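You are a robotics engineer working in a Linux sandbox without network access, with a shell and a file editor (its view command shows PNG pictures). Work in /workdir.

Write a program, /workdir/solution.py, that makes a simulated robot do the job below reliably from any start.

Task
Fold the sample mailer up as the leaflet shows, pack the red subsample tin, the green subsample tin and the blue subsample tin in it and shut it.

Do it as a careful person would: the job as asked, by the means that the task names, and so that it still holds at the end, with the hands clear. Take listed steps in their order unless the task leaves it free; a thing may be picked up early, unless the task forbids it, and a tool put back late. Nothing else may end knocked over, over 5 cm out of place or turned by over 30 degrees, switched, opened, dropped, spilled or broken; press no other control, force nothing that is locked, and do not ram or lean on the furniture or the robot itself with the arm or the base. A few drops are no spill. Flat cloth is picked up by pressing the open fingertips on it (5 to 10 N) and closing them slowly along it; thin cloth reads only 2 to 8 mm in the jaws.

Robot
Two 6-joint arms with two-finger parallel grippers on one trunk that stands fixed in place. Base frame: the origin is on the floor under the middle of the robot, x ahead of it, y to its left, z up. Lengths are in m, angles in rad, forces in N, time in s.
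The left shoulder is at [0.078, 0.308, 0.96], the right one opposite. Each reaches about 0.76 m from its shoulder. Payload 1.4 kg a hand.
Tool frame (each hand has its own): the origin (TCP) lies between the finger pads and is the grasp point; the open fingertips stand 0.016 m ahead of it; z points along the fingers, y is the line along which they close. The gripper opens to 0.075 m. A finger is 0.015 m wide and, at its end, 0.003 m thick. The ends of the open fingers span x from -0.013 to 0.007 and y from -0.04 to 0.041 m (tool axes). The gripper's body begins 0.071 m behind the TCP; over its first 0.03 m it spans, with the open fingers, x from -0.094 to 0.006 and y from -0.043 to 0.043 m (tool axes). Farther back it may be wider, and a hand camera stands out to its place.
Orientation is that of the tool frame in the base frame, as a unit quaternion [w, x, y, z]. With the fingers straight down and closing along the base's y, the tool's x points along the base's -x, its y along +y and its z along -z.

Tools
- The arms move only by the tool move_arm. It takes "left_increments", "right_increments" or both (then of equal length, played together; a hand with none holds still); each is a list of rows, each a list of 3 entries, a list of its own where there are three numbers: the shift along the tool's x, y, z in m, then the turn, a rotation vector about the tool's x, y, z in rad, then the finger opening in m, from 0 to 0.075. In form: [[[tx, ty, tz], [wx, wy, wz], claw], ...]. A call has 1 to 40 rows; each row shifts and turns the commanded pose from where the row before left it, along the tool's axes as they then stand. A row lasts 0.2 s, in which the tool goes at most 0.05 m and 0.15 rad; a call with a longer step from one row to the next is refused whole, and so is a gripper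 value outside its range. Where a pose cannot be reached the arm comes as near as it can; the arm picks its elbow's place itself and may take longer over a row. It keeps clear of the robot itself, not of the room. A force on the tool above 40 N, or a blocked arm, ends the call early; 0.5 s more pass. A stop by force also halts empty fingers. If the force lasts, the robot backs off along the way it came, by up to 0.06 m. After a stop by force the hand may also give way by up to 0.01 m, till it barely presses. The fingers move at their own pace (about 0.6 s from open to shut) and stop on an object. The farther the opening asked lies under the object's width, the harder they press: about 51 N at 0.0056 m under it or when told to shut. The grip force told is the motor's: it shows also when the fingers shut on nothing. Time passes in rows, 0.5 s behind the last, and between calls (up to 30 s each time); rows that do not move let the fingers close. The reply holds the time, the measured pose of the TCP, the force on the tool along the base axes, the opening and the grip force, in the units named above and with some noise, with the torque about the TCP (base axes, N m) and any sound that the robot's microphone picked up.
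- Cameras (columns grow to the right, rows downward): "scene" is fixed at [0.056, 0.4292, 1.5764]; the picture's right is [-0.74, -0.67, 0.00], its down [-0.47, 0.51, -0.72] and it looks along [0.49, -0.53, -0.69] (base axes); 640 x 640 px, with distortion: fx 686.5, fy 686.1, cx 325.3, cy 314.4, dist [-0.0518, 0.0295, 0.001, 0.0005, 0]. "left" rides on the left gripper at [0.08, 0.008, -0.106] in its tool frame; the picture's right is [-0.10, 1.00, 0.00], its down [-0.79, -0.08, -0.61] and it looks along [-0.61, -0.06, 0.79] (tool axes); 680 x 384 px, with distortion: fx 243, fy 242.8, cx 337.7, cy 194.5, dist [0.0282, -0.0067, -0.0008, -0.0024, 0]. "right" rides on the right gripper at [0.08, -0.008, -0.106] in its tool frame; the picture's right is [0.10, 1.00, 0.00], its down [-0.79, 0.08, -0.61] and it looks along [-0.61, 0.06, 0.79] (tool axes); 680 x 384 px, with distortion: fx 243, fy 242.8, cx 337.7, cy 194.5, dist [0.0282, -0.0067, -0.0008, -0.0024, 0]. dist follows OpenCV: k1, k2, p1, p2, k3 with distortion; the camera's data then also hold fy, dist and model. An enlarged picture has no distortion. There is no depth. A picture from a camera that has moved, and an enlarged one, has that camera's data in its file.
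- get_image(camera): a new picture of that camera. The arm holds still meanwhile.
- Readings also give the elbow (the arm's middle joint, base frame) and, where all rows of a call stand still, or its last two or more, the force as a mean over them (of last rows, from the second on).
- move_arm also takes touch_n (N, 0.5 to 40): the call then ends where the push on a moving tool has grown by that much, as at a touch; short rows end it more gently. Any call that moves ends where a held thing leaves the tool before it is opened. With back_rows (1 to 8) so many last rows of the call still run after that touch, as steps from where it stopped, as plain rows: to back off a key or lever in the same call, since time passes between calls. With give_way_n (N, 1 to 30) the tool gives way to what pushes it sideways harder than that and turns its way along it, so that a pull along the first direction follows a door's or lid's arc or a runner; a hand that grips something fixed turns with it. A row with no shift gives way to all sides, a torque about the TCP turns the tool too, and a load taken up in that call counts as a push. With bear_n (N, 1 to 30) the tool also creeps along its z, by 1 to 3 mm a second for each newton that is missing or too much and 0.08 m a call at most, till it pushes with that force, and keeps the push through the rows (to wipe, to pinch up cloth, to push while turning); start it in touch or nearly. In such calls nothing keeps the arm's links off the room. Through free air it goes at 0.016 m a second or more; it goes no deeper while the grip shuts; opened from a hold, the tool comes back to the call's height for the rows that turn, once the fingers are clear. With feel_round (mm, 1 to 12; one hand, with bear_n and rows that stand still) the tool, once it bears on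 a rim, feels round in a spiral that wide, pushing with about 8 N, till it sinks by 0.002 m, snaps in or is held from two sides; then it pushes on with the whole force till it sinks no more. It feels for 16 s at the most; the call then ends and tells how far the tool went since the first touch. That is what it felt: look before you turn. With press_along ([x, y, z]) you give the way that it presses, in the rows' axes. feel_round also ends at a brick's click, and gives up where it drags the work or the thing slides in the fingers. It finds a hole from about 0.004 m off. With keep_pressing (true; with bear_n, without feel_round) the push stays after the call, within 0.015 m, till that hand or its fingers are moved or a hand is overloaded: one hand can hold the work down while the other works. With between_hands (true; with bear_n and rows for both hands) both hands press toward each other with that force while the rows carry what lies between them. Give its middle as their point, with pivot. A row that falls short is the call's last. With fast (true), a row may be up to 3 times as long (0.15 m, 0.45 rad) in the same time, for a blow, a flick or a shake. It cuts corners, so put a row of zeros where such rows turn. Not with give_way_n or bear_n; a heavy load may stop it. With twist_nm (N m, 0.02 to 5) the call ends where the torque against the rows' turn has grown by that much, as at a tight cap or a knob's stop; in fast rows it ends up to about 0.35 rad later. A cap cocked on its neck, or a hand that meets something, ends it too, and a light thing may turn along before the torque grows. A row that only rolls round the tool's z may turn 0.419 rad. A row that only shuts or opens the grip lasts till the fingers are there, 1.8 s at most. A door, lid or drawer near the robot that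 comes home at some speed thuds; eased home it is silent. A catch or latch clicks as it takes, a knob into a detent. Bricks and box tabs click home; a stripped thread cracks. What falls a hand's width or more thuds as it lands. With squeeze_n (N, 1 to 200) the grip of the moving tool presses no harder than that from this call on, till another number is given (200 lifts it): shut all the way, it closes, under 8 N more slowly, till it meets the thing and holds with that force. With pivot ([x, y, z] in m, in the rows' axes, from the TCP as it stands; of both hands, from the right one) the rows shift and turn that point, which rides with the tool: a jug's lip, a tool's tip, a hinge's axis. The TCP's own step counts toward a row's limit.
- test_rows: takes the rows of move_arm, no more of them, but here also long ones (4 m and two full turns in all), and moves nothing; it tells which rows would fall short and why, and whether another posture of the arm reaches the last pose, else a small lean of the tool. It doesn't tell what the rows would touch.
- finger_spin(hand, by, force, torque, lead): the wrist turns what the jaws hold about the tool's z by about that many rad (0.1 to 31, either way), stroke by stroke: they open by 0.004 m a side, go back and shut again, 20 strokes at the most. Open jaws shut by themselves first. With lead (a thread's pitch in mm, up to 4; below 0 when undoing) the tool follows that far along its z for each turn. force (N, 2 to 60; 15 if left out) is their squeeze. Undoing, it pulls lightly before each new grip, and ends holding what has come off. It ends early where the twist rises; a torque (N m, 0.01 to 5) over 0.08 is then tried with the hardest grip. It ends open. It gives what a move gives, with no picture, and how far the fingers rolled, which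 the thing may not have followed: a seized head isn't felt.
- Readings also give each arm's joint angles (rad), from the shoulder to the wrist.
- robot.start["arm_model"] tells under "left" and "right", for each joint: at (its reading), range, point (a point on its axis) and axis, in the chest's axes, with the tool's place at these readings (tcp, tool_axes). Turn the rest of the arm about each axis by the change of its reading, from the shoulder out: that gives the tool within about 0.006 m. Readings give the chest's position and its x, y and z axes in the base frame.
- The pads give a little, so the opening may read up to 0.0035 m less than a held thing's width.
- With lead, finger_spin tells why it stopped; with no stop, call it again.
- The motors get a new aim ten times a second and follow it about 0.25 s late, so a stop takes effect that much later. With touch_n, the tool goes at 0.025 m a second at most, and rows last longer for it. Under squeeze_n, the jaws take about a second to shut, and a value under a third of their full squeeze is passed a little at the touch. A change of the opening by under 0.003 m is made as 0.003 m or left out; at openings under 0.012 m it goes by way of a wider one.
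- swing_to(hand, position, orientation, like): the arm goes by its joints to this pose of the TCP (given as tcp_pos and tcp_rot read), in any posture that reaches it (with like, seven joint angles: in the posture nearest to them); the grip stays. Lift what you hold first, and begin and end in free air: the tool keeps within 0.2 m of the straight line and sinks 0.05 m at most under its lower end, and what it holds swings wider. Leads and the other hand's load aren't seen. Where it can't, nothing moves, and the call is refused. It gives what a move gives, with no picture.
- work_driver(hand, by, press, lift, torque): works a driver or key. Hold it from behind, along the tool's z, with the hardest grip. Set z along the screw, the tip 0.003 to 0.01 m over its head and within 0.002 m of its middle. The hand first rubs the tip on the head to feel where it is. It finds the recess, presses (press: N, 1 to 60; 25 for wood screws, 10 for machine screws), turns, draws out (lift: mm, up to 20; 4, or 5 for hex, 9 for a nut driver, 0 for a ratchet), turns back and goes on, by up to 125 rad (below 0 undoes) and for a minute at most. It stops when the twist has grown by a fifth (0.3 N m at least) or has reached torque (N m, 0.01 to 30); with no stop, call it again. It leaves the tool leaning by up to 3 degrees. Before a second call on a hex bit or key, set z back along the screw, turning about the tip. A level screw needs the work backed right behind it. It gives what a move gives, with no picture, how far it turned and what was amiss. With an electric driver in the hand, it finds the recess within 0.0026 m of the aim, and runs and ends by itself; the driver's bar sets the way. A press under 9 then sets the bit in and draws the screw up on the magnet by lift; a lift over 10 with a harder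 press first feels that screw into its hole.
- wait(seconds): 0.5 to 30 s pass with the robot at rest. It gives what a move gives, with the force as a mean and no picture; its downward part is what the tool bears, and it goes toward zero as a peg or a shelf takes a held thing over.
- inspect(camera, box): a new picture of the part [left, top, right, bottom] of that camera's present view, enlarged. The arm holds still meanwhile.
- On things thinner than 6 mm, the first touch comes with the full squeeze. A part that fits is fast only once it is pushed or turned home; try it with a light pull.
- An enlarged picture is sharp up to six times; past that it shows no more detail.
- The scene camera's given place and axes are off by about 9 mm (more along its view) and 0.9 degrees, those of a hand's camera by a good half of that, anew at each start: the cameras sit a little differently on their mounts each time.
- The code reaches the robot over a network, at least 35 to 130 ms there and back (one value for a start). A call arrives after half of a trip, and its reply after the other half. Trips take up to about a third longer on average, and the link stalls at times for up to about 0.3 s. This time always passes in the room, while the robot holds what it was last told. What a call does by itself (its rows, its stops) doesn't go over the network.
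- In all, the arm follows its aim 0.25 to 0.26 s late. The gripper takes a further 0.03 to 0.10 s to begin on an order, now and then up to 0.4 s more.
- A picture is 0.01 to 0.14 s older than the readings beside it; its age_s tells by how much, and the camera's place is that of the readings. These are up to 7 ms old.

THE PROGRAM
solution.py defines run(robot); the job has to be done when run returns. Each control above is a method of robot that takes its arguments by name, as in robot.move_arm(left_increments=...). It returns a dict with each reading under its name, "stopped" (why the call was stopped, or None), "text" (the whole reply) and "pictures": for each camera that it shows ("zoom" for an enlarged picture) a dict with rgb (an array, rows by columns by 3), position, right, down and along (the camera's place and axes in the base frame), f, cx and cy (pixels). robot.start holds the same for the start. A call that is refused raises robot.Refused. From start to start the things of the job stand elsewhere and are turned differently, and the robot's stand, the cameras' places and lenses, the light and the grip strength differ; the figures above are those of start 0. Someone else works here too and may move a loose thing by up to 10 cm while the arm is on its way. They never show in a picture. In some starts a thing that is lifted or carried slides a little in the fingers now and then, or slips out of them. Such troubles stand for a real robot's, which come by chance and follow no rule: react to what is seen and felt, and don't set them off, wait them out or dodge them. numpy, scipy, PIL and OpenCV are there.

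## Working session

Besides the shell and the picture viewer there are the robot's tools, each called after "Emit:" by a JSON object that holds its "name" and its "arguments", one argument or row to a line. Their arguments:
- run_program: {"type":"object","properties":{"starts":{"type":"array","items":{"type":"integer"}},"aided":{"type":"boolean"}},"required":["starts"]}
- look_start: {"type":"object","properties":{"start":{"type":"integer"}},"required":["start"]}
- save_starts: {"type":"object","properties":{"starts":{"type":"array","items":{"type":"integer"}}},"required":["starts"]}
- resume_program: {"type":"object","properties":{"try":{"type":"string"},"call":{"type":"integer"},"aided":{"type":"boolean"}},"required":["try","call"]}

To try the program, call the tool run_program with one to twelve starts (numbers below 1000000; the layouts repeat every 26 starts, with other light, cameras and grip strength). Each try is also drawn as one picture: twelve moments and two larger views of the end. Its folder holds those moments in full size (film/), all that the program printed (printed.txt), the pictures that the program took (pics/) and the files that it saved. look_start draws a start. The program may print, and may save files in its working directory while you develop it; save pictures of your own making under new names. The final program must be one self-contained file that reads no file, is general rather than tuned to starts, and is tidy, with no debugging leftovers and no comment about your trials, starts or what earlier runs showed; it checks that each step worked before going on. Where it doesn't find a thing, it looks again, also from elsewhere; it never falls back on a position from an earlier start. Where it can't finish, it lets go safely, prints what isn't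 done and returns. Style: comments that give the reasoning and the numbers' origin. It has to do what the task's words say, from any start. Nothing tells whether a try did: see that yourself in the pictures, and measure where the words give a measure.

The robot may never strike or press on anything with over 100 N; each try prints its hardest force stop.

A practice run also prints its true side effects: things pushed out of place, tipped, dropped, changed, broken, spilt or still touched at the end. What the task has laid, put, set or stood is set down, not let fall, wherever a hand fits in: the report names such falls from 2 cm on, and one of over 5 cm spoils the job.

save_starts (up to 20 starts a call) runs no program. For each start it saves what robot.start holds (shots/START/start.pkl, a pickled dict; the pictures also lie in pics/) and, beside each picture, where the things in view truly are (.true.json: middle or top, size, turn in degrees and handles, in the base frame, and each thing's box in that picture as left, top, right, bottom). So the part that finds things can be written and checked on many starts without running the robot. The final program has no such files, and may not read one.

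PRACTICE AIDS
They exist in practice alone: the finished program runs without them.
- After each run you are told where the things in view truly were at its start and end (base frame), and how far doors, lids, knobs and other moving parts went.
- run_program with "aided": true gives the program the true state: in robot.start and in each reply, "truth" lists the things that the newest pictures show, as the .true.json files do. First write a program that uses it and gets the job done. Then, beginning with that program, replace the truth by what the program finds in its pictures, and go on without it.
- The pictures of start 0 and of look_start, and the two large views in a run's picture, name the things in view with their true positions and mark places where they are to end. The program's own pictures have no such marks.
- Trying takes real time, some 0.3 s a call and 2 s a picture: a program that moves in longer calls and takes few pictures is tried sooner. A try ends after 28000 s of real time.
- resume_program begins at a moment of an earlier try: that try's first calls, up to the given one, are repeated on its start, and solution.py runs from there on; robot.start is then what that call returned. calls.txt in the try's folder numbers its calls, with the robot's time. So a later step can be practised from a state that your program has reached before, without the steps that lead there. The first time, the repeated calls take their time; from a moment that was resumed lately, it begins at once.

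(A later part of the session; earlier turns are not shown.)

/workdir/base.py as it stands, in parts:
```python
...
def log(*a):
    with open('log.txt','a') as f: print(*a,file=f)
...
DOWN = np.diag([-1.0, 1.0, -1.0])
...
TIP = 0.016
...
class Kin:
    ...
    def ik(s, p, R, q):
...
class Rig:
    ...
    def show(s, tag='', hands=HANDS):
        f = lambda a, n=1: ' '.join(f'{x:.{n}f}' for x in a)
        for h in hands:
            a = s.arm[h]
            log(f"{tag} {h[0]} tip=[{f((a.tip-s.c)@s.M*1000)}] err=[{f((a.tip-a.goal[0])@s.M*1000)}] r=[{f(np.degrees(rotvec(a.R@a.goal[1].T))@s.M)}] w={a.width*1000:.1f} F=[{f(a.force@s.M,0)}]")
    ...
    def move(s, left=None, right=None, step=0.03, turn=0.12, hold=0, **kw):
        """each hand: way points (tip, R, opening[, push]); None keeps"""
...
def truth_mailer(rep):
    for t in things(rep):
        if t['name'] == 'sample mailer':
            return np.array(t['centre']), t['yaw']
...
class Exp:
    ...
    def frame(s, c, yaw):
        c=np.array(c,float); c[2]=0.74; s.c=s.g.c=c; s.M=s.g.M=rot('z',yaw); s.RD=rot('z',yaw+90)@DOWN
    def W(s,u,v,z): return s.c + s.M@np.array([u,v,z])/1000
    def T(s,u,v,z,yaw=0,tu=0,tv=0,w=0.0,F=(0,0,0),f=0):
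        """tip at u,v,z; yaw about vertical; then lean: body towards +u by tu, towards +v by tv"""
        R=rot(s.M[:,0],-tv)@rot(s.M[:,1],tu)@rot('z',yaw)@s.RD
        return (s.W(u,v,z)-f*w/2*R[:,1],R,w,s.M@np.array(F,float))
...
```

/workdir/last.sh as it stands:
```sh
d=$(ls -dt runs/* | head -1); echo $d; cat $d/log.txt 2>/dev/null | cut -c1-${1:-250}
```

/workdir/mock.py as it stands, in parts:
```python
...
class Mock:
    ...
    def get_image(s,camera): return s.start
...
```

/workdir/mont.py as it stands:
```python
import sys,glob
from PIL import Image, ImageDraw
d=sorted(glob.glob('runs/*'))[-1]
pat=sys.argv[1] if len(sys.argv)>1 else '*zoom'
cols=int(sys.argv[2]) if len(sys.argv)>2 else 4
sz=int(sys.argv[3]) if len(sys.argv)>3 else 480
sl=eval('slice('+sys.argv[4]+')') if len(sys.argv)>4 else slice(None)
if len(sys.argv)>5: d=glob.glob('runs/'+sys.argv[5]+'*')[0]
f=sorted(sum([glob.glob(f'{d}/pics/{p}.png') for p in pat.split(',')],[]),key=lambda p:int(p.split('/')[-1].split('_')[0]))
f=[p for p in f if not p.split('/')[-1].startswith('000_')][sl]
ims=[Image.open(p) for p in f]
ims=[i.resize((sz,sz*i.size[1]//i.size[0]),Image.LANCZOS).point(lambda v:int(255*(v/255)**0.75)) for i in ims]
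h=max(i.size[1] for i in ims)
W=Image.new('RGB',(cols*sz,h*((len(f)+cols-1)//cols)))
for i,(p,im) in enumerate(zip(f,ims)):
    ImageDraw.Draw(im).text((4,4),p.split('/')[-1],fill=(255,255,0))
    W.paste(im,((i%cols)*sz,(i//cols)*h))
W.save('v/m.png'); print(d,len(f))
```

View /workdir/v/m.png

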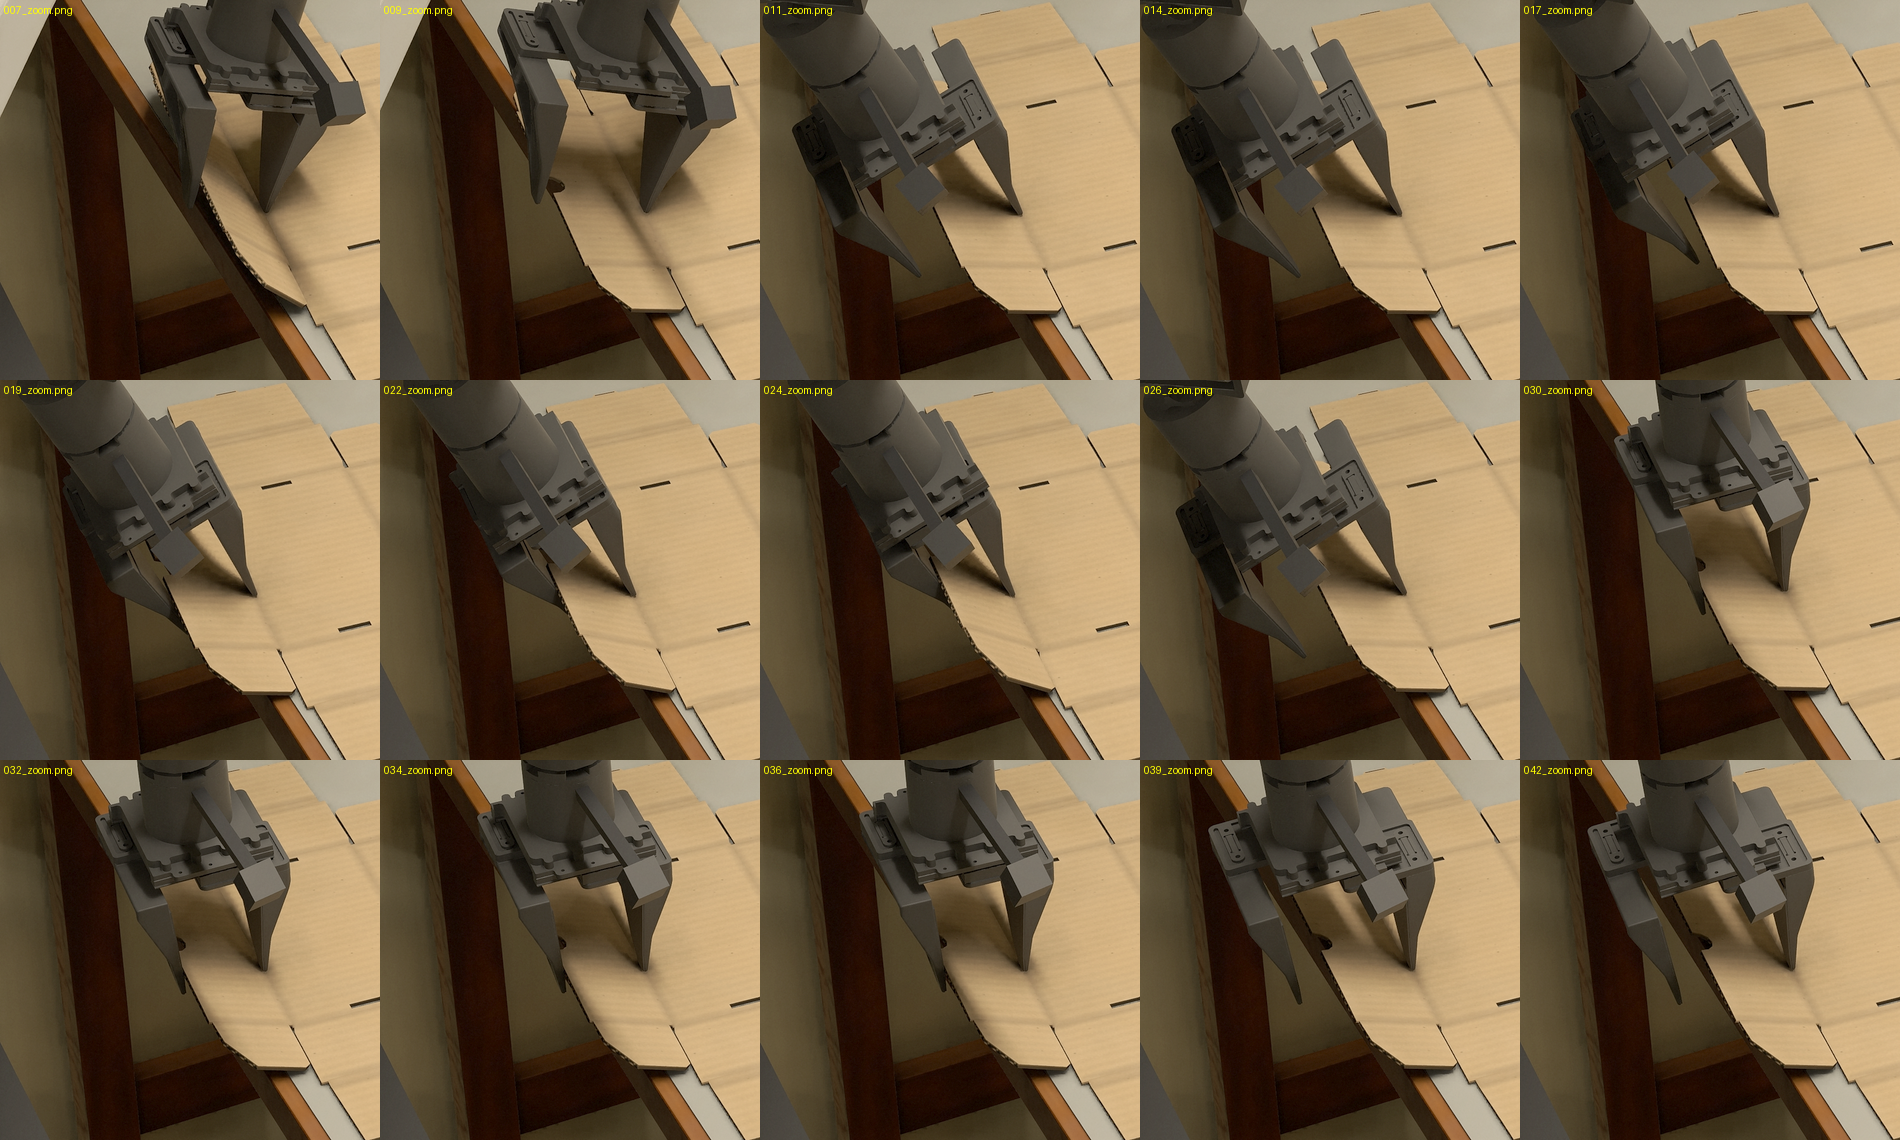

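```bash
cd /workdir; cat > e.py <<'E'
def run(robot):
    x=Exp(robot); g=x.g; x.frame(*truth_mailer(robot.start)); T=x.T
    def Rr(v,z,l,w=0.075,F=0,wc=None,f=-1,tu=0):
        p=T(32,v,z,90,tu,l,w=w,f=f,F=(0,0,-F)); return (p[0],p[1],w if wc is None else wc,p[3])
    def look(tag): g.show(tag,['right']); return x.look('   ',(20,-60,30),0.25)
    g.move(right=Rr(-36,80,-22))
    g.move(right=[Rr(-36,3,-22),Rr(-36,3,-22,F=10)],step=0.015)
    g.move(right=Rr(-36,3,-22,0.058,10,0.035),hold=8,squeeze_n=4)
    g.move(right=Rr(-36,3,25,0.058,10,0.035),turn=0.07)
    g.move(right=Rr(-36,3,25,0.075,8),hold=3)
    g.move(right=Rr(-36,3,-25,0.075,10),hold=3); look('back')
    g.move(right=Rr(-36,3,-25,0.035,10,0.02),hold=8); look('sq')
    g.move(right=Rr(-36,3,25,0.035,10,0.02),turn=0.07); look('25')
    g.move(right=Rr(-36,3,25,0.075,8),hold=3); look('open')
    g.move(right=Rr(-36,3,-10,0.075,8))
    g.move(right=Rr(-36,25,-10,0.075,0)); r=look('up')
    x.frame(*truth_mailer(r))
    def P(a,w,F=0,tu=25,r=35):
        return Rr(-47-r*np.cos(np.radians(a)),1+r*np.sin(np.radians(a)),a-90,w,F,f=0,tu=tu)
    g.move(right=P(65,0.06)); look('str')
    g.move(right=P(65,0.0),hold=4,squeeze_n=20); look('pinch')
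    for a in (90,105,120,130):
        g.move(right=[P(b,0,2) for b in (a-10,a)],turn=0.07); look(f'a{a}')
        g.move(right=P(a,0.0,0))
        g.move(right=[P(a-10,0.04),P(a-25,0.06)],hold=2); r=look('rel')
        x.frame(*truth_mailer(r))
        g.move(right=P(a-25,0.0),hold=4)
E
cat base.py e.py > solution.py; python3 mock.py 14
```

```text
14 call 25 UNREACHABLE right [ 0.388 -0.066  0.768] 0.000 [ 0.4   1.25  0.83  1.5   0.87 -1.1 ]
```

```bash
cd /workdir; sed -i 's/tu=25,r=35/tu=38,r=38/' e.py; cat base.py e.py > solution.py; python3 mock.py 14
```

```text
14 ok 29 57
```

Emit:
{"name": "run_program", "arguments": {
  "starts": [14],
  "aided": true
}}

```text
start 14: the program ran to its end; ended at 70 s after 44 calls; force stops 0; side effects: none; picture: runs/020_start14/film.png
truly, at the start (base frame, m): sample mailer middle [0.415, -0.036, 0.741], turned -94.0 degrees; subsample tin middle [0.647, 0.247, 0.749], turned -32.0 degrees; sample mailer inside top [0.419, -0.037, 0.743], turned -94.0 degrees; subsample tin middle [0.669, 0.095, 0.749], turned 157.0 degrees; subsample tin middle [0.541, -0.316, 0.749], turned -140.0 degrees; sample mailer right front ear middle [0.329, -0.143, 0.741], turned to -0.0 degrees (shut 90.0, open 0.0); sample mailer right wall top middle [0.405, -0.191, 0.741], turned to -0.0 degrees (shut 90.0, open 0.0); sample mailer right outer wall middle [0.407, -0.158, 0.741], turned to -0.0 degrees (shut 90.0, open 0.0); sample mailer right inner wall middle [0.402, -0.222, 0.741], turned to -0.0 degrees (shut 90.0, open 0.0); sample mailer right back ear middle [0.486, -0.154, 0.741], turned to 0.0 degrees (shut 90.0, open 0.0); sample mailer front wall middle [0.335, -0.031, 0.741], turned to -0.0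 degrees (shut 90.0, open 0.0); sample mailer back wall middle [0.496, -0.042, 0.741], turned to -0.0 degrees (shut 90.0, open 0.0); sample mailer right lid wing middle [0.568, -0.15, 0.741], turned to 0.0 degrees (shut 90.0, open 0.0); sample mailer left front ear middle [0.344, 0.081, 0.741], turned to -0.0 degrees (shut 90.0, open 0.0); sample mailer lid middle [0.574, -0.047, 0.741], turned to -0.0 degrees (shut 90.0, open 0.0); sample mailer left outer wall middle [0.423, 0.086, 0.741], turned to -0.0 degrees (shut 90.0, open 0.0)
truly, at the end (base frame, m): sample mailer middle [0.422, -0.037, 0.742], turned -94.0 degrees; subsample tin middle [0.647, 0.247, 0.749], turned -32.0 degrees; sample mailer inside top [0.426, -0.037, 0.743], turned -94.0 degrees; subsample tin middle [0.669, 0.095, 0.749], turned 157.0 degrees; subsample tin middle [0.541, -0.316, 0.749], turned -140.0 degrees; sample mailer front wall middle [0.346, -0.032, 0.756], turned to 29.8 degrees (shut 90.0, open 0.0); sample mailer right front ear middle [0.339, -0.144, 0.755], turned to 0.0 degrees (shut 90.0, open 0.0); sample mailer right outer wall middle [0.414, -0.159, 0.742], turned to 0.0 degrees (shut 90.0, open 0.0); sample mailer right wall top middle [0.411, -0.192, 0.742], turned to -0.0 degrees (shut 90.0, open 0.0); sample mailer back wall middle [0.503, -0.043, 0.741], turned to 0.0 degrees (shut 90.0, open 0.0); sample mailer right back ear middle [0.493, -0.155, 0.742], turned to 0.0 degrees (shut 90.0, open 0.0); sample mailer right inner wall middle [0.409, -0.223, 0.742], turned to -0.0 degrees (shut 90.0, open 0.0); sample mailer left front ear middle [0.355, 0.08, 0.755], turned to 0.0 degrees (shut 90.0, open 0.0); sample mailer left outer wall middle [0.431, 0.085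, 0.742], turned to 0.0 degrees (shut 90.0, open 0.0); sample mailer left back ear middle [0.509, 0.069, 0.742], turned to 0.3 degrees (shut 90.0, open 0.0); sample mailer left wall top middle [0.433, 0.117, 0.742], turned to -0.0 degrees (shut 90.0, open 0.0)
truly, parts that move: sample mailer right front ear turns from 90 (shut) to 0 (open) degrees: -0 at the start, -0 to -0 on the way, 0 at the end; sample mailer right wall top turns from 90 (shut) to 0 (open) degrees: -0 at the start, -0 to -0 on the way, -0 at the end; sample mailer right outer wall turns from 90 (shut) to 0 (open) degrees: -0 at the start, -0 to 0.5 on the way, 0 at the end; sample mailer right inner wall turns from 90 (shut) to 0 (open) degrees: -0 at the start, -0 to -0 on the way, -0 at the end; sample mailer right back ear turns from 90 (shut) to 0 (open) degrees: 0 at the start, 0 to 0 on the way, 0 at the end; sample mailer front wall turns from 90 (shut) to 0 (open) degrees: -0 at the start, -0 to 81.1 on the way, 29.8 at the end; sample mailer back wall turns from 90 (shut) to 0 (open) degrees: -0 at the start, -0.1 to 0.1 on the way, 0 at the end; sample mailer right lid wing turns from 90 (shut) to 0 (open) degrees: 0 at the start, 0 to 0 on the way, 0 at the end
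```

```bash
cd /workdir; sh last.sh; python3 mont.py '*zoom' 5 380
```

```text
runs/020_start14
back r tip=[31.8 -74.5 -17.9] err=[-0.2 -4.6 -5.0] r=[-1.4 1.2 0.0] w=75.0 F=[0 3 5]
    M[420, -34, 742] -95 tilt0 fw=17
sq r tip=[32.7 -57.9 -10.1] err=[0.7 -6.1 -5.7] r=[-2.5 0.0 0.5] w=41.2 F=[0 1 2]
    M[421, -34, 741] -95 tilt0 fw=18
25 r tip=[28.0 -49.2 17.3] err=[-4.0 2.7 6.9] r=[1.0 -0.3 -0.6] w=27.6 F=[1 -4 13]
    M[426, -32, 741] -95 tilt0 fw=81
open r tip=[27.9 -71.8 26.5] err=[-4.1 -1.9 7.6] r=[0.0 1.0 -0.7] w=74.4 F=[-3 3 9]
    M[426, -32, 741] -95 tilt0 fw=40
up r tip=[30.2 -71.2 21.0] err=[-1.8 1.7 2.5] r=[0.5 0.1 -0.4] w=75.0 F=[2 0 -2]
    M[424, -34, 742] -95 tilt0 fw=40
str r tip=[41.6 -70.0 27.2] err=[9.6 -7.0 -8.2] r=[-1.7 -2.2 -0.9] w=60.0 F=[-2 1 0]
    M[424, -34, 742] -95 tilt0 fw=40
pinch r tip=[32.5 -64.6 34.8] err=[0.5 -1.5 -0.6] r=[-0.1 0.1 0.3] w=0.8 F=[-2 1 -0]
    M[435, -36, 742] -93 tilt0 fw=40
a90 r tip=[35.4 -45.1 32.7] err=[3.4 1.9 -6.3] r=[0.3 -1.2 -0.4] w=0.8 F=[1 -5 1]
    M[435, -36, 742] -93 tilt0 fw=40
rel r tip=[34.2 -62.7 36.0] err=[2.2 0.3 0.5] r=[0.2 -0.1 -0.1] w=60.2 F=[-1 3 0]
    M[422, -37, 742] -94 tilt0 fw=30
a105 r tip=[35.2 -35.0 30.8] err=[3.2 2.2 -6.9] r=[0.9 -1.4 -0.3] w=0.8 F=[1 -6 1]
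    M[422, -37, 742] -94 tilt0 fw=30
rel r tip=[34.1 -54.5 37.8] err=[2.1 -0.9 -0.6] r=[-0.4 -0.3 -0.2] w=60.4 F=[-1 5 -3]
    M[422, -37, 742] -94 tilt0 fw=30
a120 r tip=[34.7 -24.0 24.7] err=[2.7 4.0 -9.2] r=[1.4 -1.3 0.2] w=0.0 F=[1 -7 2]
    M[422, -37, 742] -94 tilt0 fw=30
rel r tip=[33.3 -43.2 38.6] err=[1.3 0.5 -0.2] r=[-0.2 -0.2 -0.3] w=59.8 F=[-0 6 -2]
    M[422, -37, 742] -94 tilt0 fw=30
a130 r tip=[34.8 -18.9 21.0] err=[2.8 3.7 -9.1] r=[1.7 -1.1 0.8] w=0.0 F=[2 -9 2]
    M[422, -37, 742] -94 tilt0 fw=30
rel r tip=[32.6 -36.1 37.2] err=[0.6 1.1 -0.5] r=[-0.0 -0.3 0.1] w=60.2 F=[-1 6 -1]
    M[422, -37, 742] -94 tilt0 fw=30
runs/020_start14 15
```

View /workdir/v/m.png

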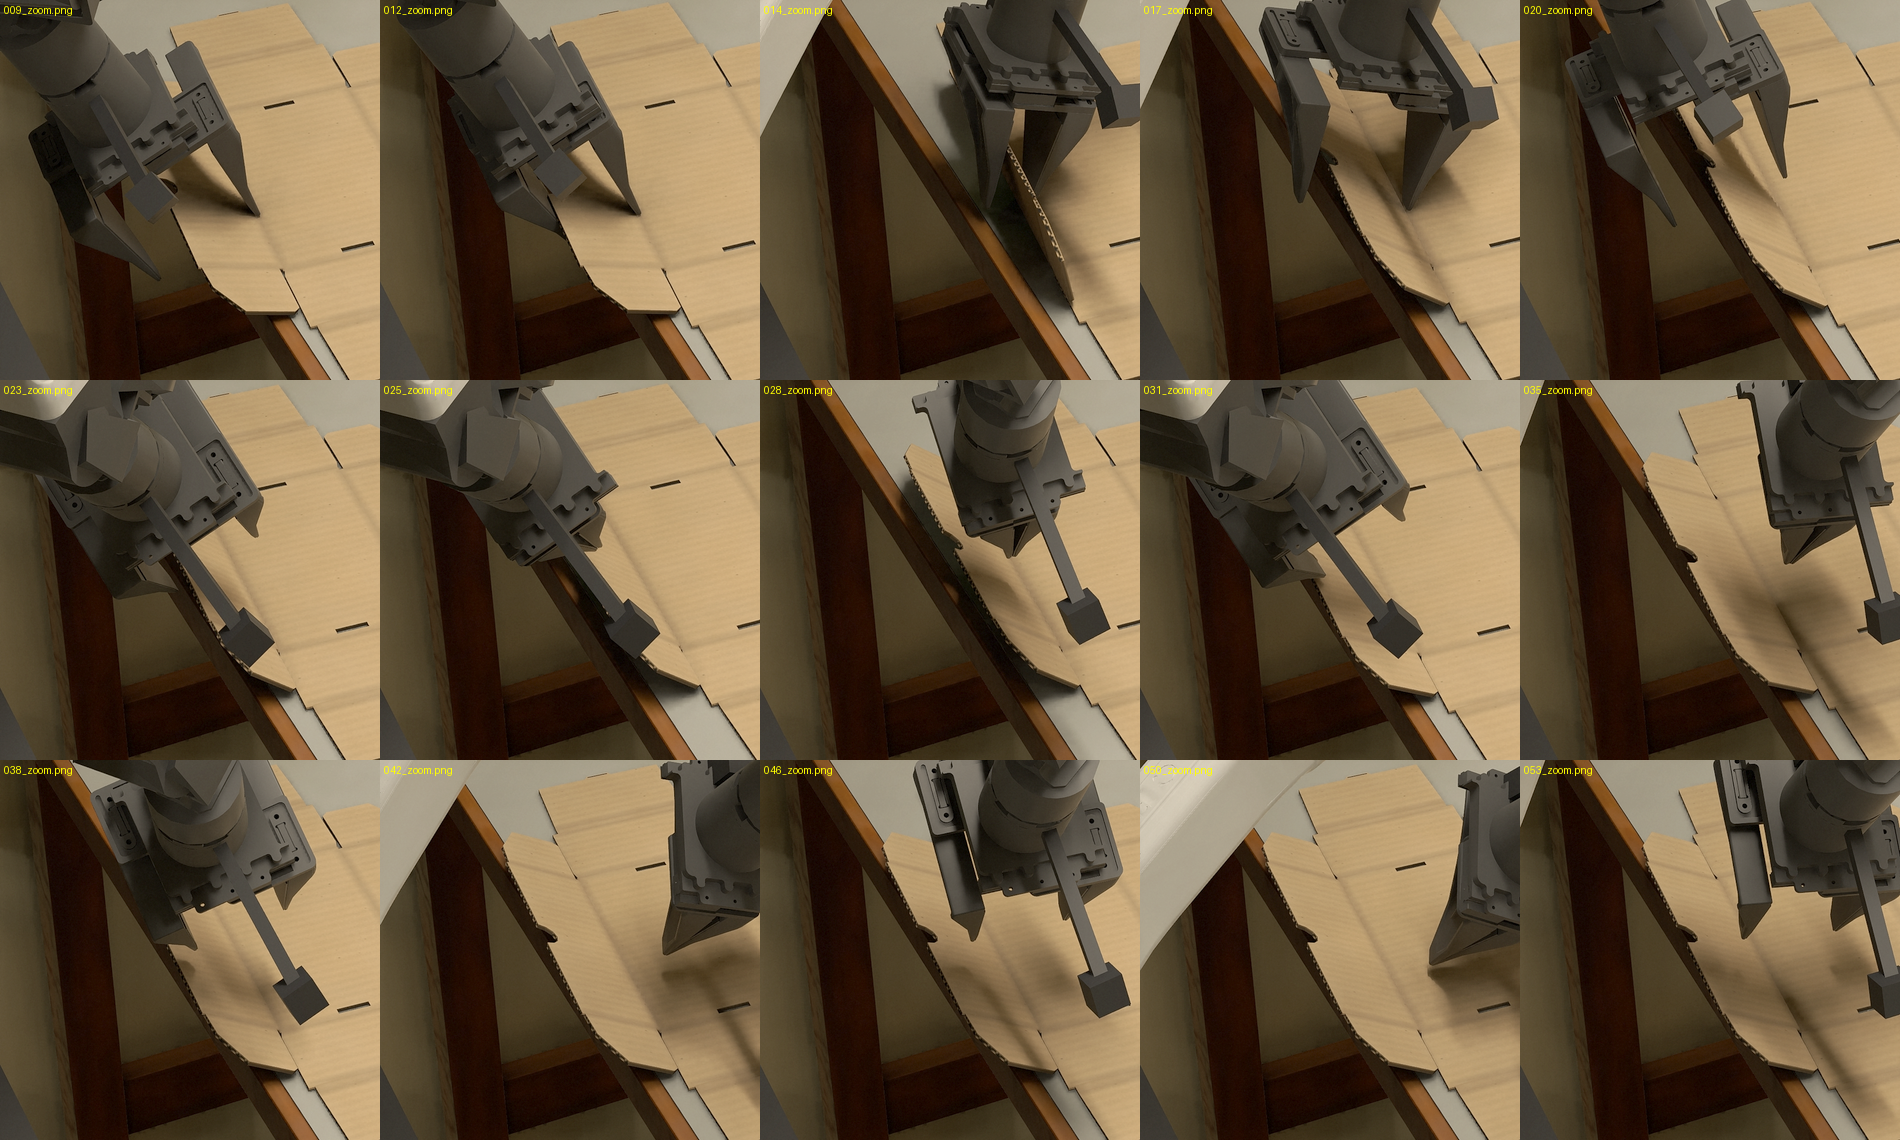

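```bash
cd /workdir; cat > e.py <<'E'
def run(robot):
    x=Exp(robot); g=x.g; x.frame(*truth_mailer(robot.start)); T=x.T
    rng=np.random.default_rng(1); out=[]
    for h,s in (('right',1),('left',-1)):
        A=g.arm[h]; home=A.goal
        n=0
        while n<30:
            yaw=s*rng.uniform(-50,120); tu=s*rng.uniform(-10,45); tv=rng.uniform(-35,30)
            p,R,w,F=T(s*rng.uniform(-40,200),rng.uniform(-80,120),rng.uniform(35,130),yaw,tu,tv,w=rng.choice([0.0,0.04,0.075]))
            q,m=A.kin.ik(p-TIP*R[:,2],R,A.q)
            if m>1e-4 or (q<A.kin.lo+0.15).any() or (q>A.kin.hi-0.1).any() or q[2]<0.6: continue
            cam=p+R@np.array([0.08,0,-0.122]); al=R@np.array([-0.61,0,0.79])
            if al[2]>-0.45 or cam[0]<0.26 or cam[2]<0.80: continue
            hit=cam+al*(0.74-cam[2])/al[2]
            if np.linalg.norm(hit-x.W(0,50,0))>0.13: continue
            st=pickle.dumps((A.q,A.lead,A.goal))
            try: g.move(**{h:(p,R,w)},hold=2,step=0.045,turn=0.14)
            except RuntimeError as e:
                log(e); A.q,A.lead,A.goal=pickle.loads(st); continue
            pic=robot.get_image(camera=h)['pictures'][h]
            out.append(dict(hand=h,pic=pic,tcp=A.tcp,R=A.R,q=A.q_read,joints=g.last[h+'_joint angles'],lead=A.lead.copy(),w=A.width,F=A.force,cmd=A.cmd)); n+=1
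        g.move(**{h:(A.goal[0]*[1,1,0]+[0,0,0.93],None,None)})
        g.move(**{h:(np.array([0.3,-s*0.4,0.95]),DOWN,0.075)})
    st={k:v for k,v in robot.start.items()}
    pickle.dump((st,out),open('cal.pkl','wb'))
E
cat base.py e.py > solution.py; python3 mock.py 14,6; rm -f cal.pkl
```

```text
14 call 30 UNREACHABLE right [ 0.454 -0.078  0.873] 0.003 [ 0.42  1.1   0.54  1.54  1.3  -0.11]
6 ok 64 187
```

```bash
cd /workdir; sed -i '/A.goal\[0\]\*\[1,1,0\]/d' e.py; cat base.py e.py > solution.py; python3 mock.py 14,6,21; rm -f cal.pkl
```

```text
14 ok 62 182
6 ok 62 184
21 ok 62 181
```

Emit:
{"name": "run_program", "arguments": {
  "starts": [14,6,21],
  "aided": true
}}

```text
start 14: the program ran to its end; ended at 188 s after 122 calls; force stops 0; side effects: none; picture: runs/021_start14/film.png
truly, at the start (base frame, m): sample mailer middle [0.415, -0.036, 0.741], turned -94.0 degrees; subsample tin middle [0.647, 0.247, 0.749], turned -32.0 degrees; sample mailer inside top [0.419, -0.037, 0.743], turned -94.0 degrees; subsample tin middle [0.669, 0.095, 0.749], turned 157.0 degrees; subsample tin middle [0.541, -0.316, 0.749], turned -140.0 degrees; sample mailer right front ear middle [0.329, -0.143, 0.741], turned to -0.0 degrees (shut 90.0, open 0.0); sample mailer right wall top middle [0.405, -0.191, 0.741], turned to -0.0 degrees (shut 90.0, open 0.0); sample mailer right outer wall middle [0.407, -0.158, 0.741], turned to -0.0 degrees (shut 90.0, open 0.0); sample mailer right inner wall middle [0.402, -0.222, 0.741], turned to -0.0 degrees (shut 90.0, open 0.0); sample mailer right back ear middle [0.486, -0.154, 0.741], turned to 0.0 degrees (shut 90.0, open 0.0); sample mailer front wall middle [0.335, -0.031, 0.741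], turned to -0.0 degrees (shut 90.0, open 0.0); sample mailer back wall middle [0.496, -0.042, 0.741], turned to -0.0 degrees (shut 90.0, open 0.0); sample mailer right lid wing middle [0.568, -0.15, 0.741], turned to 0.0 degrees (shut 90.0, open 0.0); sample mailer left front ear middle [0.344, 0.081, 0.741], turned to -0.0 degrees (shut 90.0, open 0.0); sample mailer lid middle [0.574, -0.047, 0.741], turned to -0.0 degrees (shut 90.0, open 0.0); sample mailer left outer wall middle [0.423, 0.086, 0.741], turned to -0.0 degrees (shut 90.0, open 0.0)
truly, at the end (base frame, m): sample mailer middle [0.415, -0.036, 0.741], turned -94.0 degrees; subsample tin middle [0.647, 0.247, 0.749], turned -32.0 degrees; sample mailer inside top [0.419, -0.037, 0.743], turned -94.0 degrees; subsample tin middle [0.669, 0.095, 0.749], turned 157.0 degrees; subsample tin middle [0.541, -0.316, 0.749], turned -140.0 degrees; sample mailer right inner wall middle [0.402, -0.222, 0.741], turned to -0.0 degrees (shut 90.0, open 0.0); sample mailer right wall top middle [0.405, -0.191, 0.741], turned to -0.0 degrees (shut 90.0, open 0.0); sample mailer right front ear middle [0.329, -0.143, 0.741], turned to -0.0 degrees (shut 90.0, open 0.0); sample mailer left inner wall middle [0.428, 0.15, 0.741], turned to -0.0 degrees (shut 90.0, open 0.0); sample mailer right outer wall middle [0.407, -0.158, 0.741], turned to -0.0 degrees (shut 90.0, open 0.0); sample mailer left wall top middle [0.426, 0.118, 0.741], turned to -0.0 degrees (shut 90.0, open 0.0); sample mailer left front ear middle [0.344, 0.081, 0.741], turned to -0.0 degrees (shut 90.0, open 0.0); sample mailer right back ear middle [0.486, -0.154, 0.741], turned to 0.0 degrees (shut 90.0, open 0.0); sample mailer left outer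 wall middle [0.423, 0.086, 0.741], turned to -0.0 degrees (shut 90.0, open 0.0); sample mailer right lid wing middle [0.568, -0.15, 0.741], turned to 0.0 degrees (shut 90.0, open 0.0); sample mailer left back ear middle [0.502, 0.071, 0.741], turned to 0.0 degrees (shut 90.0, open 0.0)
truly, parts that move: sample mailer right front ear turns from 90 (shut) to 0 (open) degrees: -0 at the start, -0 to -0 on the way, -0 at the end; sample mailer right wall top turns from 90 (shut) to 0 (open) degrees: -0 at the start, -0 to -0 on the way, -0 at the end; sample mailer right outer wall turns from 90 (shut) to 0 (open) degrees: -0 at the start, -0 to -0 on the way, -0 at the end; sample mailer right inner wall turns from 90 (shut) to 0 (open) degrees: -0 at the start, -0 to -0 on the way, -0 at the end; sample mailer right back ear turns from 90 (shut) to 0 (open) degrees: 0 at the start, 0 to 0 on the way, 0 at the end; sample mailer front wall turns from 90 (shut) to 0 (open) degrees: -0 at the start, -0 to -0 on the way, -0 at the end; sample mailer back wall turns from 90 (shut) to 0 (open) degrees: -0 at the start, -0 to -0 on the way, -0 at the end; sample mailer right lid wing turns from 90 (shut) to 0 (open) degrees: 0 at the start, 0 to 0 on the way, 0 at the end

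start 6: the program ran to its end; ended at 188 s after 122 calls; force stops 0; side effects: none; picture: runs/021_start6/film.png
truly, at the start (base frame, m): sample mailer middle [0.418, 0.04, 0.741], turned -91.0 degrees; subsample tin middle [0.558, 0.263, 0.749], turned 108.0 degrees; sample mailer inside top [0.422, 0.04, 0.743], turned -91.0 degrees; subsample tin middle [0.688, 0.297, 0.749], turned 148.0 degrees; subsample tin middle [0.597, -0.231, 0.749], turned 139.0 degrees; sample mailer right front ear middle [0.338, -0.071, 0.741], turned to -0.0 degrees (shut 90.0, open 0.0); sample mailer right wall top middle [0.417, -0.114, 0.741], turned to -0.0 degrees (shut 90.0, open 0.0); sample mailer right inner wall middle [0.416, -0.146, 0.741], turned to -0.0 degrees (shut 90.0, open 0.0); sample mailer right outer wall middle [0.417, -0.082, 0.741], turned to -0.0 degrees (shut 90.0, open 0.0); sample mailer front wall middle [0.338, 0.041, 0.741], turned to -0.0 degrees (shut 90.0, open 0.0); sample mailer right back ear middle [0.496, -0.073, 0.741], turned to 0.0 degrees (shut 90.0, open 0.0); sample mailer back wall middle [0.499, 0.04, 0.741], turned to -0.0 degrees (shut 90.0, open 0.0); sample mailer right lid wing middle [0.577, -0.064, 0.741], turned to 0.0 degrees (shut 90.0, open 0.0); sample mailer left front ear middle [0.34, 0.154, 0.741], turned to -0.0 degrees (shut 90.0, open 0.0); sample mailer left outer wall middle [0.419, 0.163, 0.741], turned to -0.0 degrees (shut 90.0, open 0.0); sample mailer lid middle [0.577, 0.039, 0.741], turned to -0.0 degrees (shut 90.0, open 0.0)
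truly, at the end (base frame, m): sample mailer middle [0.418, 0.04, 0.741], turned -91.0 degrees; subsample tin middle [0.558, 0.263, 0.749], turned 108.0 degrees; sample mailer inside top [0.422, 0.04, 0.743], turned -91.0 degrees; subsample tin middle [0.688, 0.297, 0.749], turned 148.0 degrees; subsample tin middle [0.597, -0.231, 0.749], turned 139.0 degrees; sample mailer left inner wall middle [0.42, 0.227, 0.741], turned to -0.0 degrees (shut 90.0, open 0.0); sample mailer left wall top middle [0.419, 0.195, 0.741], turned to -0.0 degrees (shut 90.0, open 0.0); sample mailer left front ear middle [0.34, 0.154, 0.741], turned to -0.0 degrees (shut 90.0, open 0.0); sample mailer left outer wall middle [0.419, 0.163, 0.741], turned to -0.0 degrees (shut 90.0, open 0.0); sample mailer right inner wall middle [0.416, -0.146, 0.741], turned to -0.0 degrees (shut 90.0, open 0.0); sample mailer right wall top middle [0.417, -0.114, 0.741], turned to -0.0 degrees (shut 90.0, open 0.0); sample mailer left back ear middle [0.498, 0.152, 0.741], turned to 0.0 degrees (shut 90.0, open 0.0); sample mailer right front ear middle [0.338, -0.071, 0.741], turned to -0.0 degrees (shut 90.0, open 0.0); sample mailer right outer wall middle [0.417, -0.082, 0.741], turned to -0.0 degrees (shut 90.0, open 0.0); sample mailer front wall middle [0.338, 0.041, 0.741], turned to -0.0 degrees (shut 90.0, open 0.0); sample mailer right back ear middle [0.496, -0.073, 0.741], turned to 0.0 degrees (shut 90.0, open 0.0)
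truly, parts that move: sample mailer right front ear turns from 90 (shut) to 0 (open) degrees: -0 at the start, -0 to -0 on the way, -0 at the end; sample mailer right wall top turns from 90 (shut) to 0 (open) degrees: -0 at the start, -0 to -0 on the way, -0 at the end; sample mailer right inner wall turns from 90 (shut) to 0 (open) degrees: -0 at the start, -0 to -0 on the way, -0 at the end; sample mailer right outer wall turns from 90 (shut) to 0 (open) degrees: -0 at the start, -0 to -0 on the way, -0 at the end; sample mailer front wall turns from 90 (shut) to 0 (open) degrees: -0 at the start, -0 to -0 on the way, -0 at the end; sample mailer right back ear turns from 90 (shut) to 0 (open) degrees: 0 at the start, 0 to 0 on the way, 0 at the end; sample mailer back wall turns from 90 (shut) to 0 (open) degrees: -0 at the start, -0 to -0 on the way, -0 at the end; sample mailer right lid wing turns from 90 (shut) to 0 (open) degrees: 0 at the start, 0 to 0 on the way, 0 at the end

start 21: the program ran to its end; ended at 190 s after 122 calls; force stops 0; side effects: none; picture: runs/021_start21/film.png
truly, at the start (base frame, m): sample mailer middle [0.449, -0.048, 0.741], turned -97.0 degrees; subsample tin middle [0.63, 0.125, 0.749], turned -172.0 degrees; sample mailer inside top [0.453, -0.048, 0.743], turned -97.0 degrees; subsample tin middle [0.398, 0.201, 0.749], turned 90.0 degrees; subsample tin middle [0.349, -0.309, 0.749], turned 167.0 degrees; sample mailer right front ear middle [0.357, -0.15, 0.741], turned to -0.0 degrees (shut 90.0, open 0.0); sample mailer right inner wall middle [0.427, -0.233, 0.741], turned to -0.0 degrees (shut 90.0, open 0.0); sample mailer right wall top middle [0.43, -0.202, 0.741], turned to -0.0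 degrees (shut 90.0, open 0.0); sample mailer right outer wall middle [0.434, -0.169, 0.741], turned to -0.0 degrees (shut 90.0, open 0.0); sample mailer front wall middle [0.369, -0.038, 0.741], turned to 0.0 degrees (shut 90.0, open 0.0); sample mailer right back ear middle [0.514, -0.169, 0.741], turned to 0.0 degrees (shut 90.0, open 0.0); sample mailer left front ear middle [0.384, 0.073, 0.741], turned to -0.0 degrees (shut 90.0, open 0.0); sample mailer left inner wall middle [0.471, 0.137, 0.741], turned to -0.0 degrees (shut 90.0, open 0.0); sample mailer left wall top middle [0.467, 0.106, 0.741], turned to -0.0 degrees (shut 90.0, open 0.0); sample mailer back wall middle [0.529, -0.057, 0.741], turned to -0.0 degrees (shut 90.0, open 0.0); sample mailer left outer wall middle [0.463, 0.074, 0.741], turned to -0.0 degrees (shut 90.0, open 0.0)
truly, at the end (base frame, m): sample mailer middle [0.449, -0.048, 0.741], turned -97.0 degrees; subsample tin middle [0.63, 0.125, 0.749], turned -172.0 degrees; sample mailer inside top [0.453, -0.048, 0.743], turned -97.0 degrees; subsample tin middle [0.398, 0.201, 0.749], turned 90.0 degrees; subsample tin middle [0.349, -0.309, 0.749], turned 167.0 degrees; sample mailer right inner wall middle [0.427, -0.233, 0.741], turned to -0.0 degrees (shut 90.0, open 0.0); sample mailer right wall top middle [0.43, -0.202, 0.741], turned to -0.0 degrees (shut 90.0, open 0.0); sample mailer right front ear middle [0.357, -0.15, 0.741], turned to -0.0 degrees (shut 90.0, open 0.0); sample mailer right outer wall middle [0.434, -0.169, 0.741], turned to -0.0 degrees (shut 90.0, open 0.0); sample mailer left inner wall middle [0.471, 0.137, 0.741], turned to -0.0 degrees (shut 90.0, open 0.0); sample mailer right back ear middle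 [0.514, -0.169, 0.741], turned to 0.0 degrees (shut 90.0, open 0.0); sample mailer left front ear middle [0.384, 0.073, 0.741], turned to -0.0 degrees (shut 90.0, open 0.0); sample mailer left wall top middle [0.467, 0.106, 0.741], turned to -0.0 degrees (shut 90.0, open 0.0); sample mailer left outer wall middle [0.463, 0.074, 0.741], turned to -0.0 degrees (shut 90.0, open 0.0); sample mailer front wall middle [0.369, -0.038, 0.741], turned to 0.0 degrees (shut 90.0, open 0.0); sample mailer right lid wing middle [0.595, -0.169, 0.741], turned to 0.0 degrees (shut 90.0, open 0.0)
truly, parts that move: sample mailer right front ear turns from 90 (shut) to 0 (open) degrees: -0 at the start, -0 to -0 on the way, -0 at the end; sample mailer right inner wall turns from 90 (shut) to 0 (open) degrees: -0 at the start, -0 to -0 on the way, -0 at the end; sample mailer right wall top turns from 90 (shut) to 0 (open) degrees: -0 at the start, -0 to -0 on the way, -0 at the end; sample mailer right outer wall turns from 90 (shut) to 0 (open) degrees: -0 at the start, -0 to -0 on the way, -0 at the end; sample mailer front wall turns from 90 (shut) to 0 (open) degrees: 0 at the start, 0 to 0 on the way, 0 at the end; sample mailer right back ear turns from 90 (shut) to 0 (open) degrees: 0 at the start, 0 to 0 on the way, 0 at the end; sample mailer left front ear turns from 90 (shut) to 0 (open) degrees: -0 at the start, -0 to -0 on the way, -0 at the end; sample mailer left inner wall turns from 90 (shut) to 0 (open) degrees: -0 at the start, -0 to -0 on the way, -0 at the end
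```

```bash
cd /workdir; ls runs | tail -3; cat runs/021*/log.txt; python3 mont.py '*right,*left' 4 480 0,60,4 021_start14
```

```text
021_start14
021_start21
021_start6
UNREACHABLE right [ 0.497 -0.221  0.847] 0.005 [ 0.17  1.14  0.55  1.54  1.44 -0.43]
UNREACHABLE right [ 0.501 -0.139  0.846] 0.000 [ 0.36  1.17  0.48  1.51  1.48 -0.59]
UNREACHABLE left [0.417 0.034 0.816] 0.000 [0.45 1.26 0.56 1.51 1.1  0.02]
runs/021_start14 15
```

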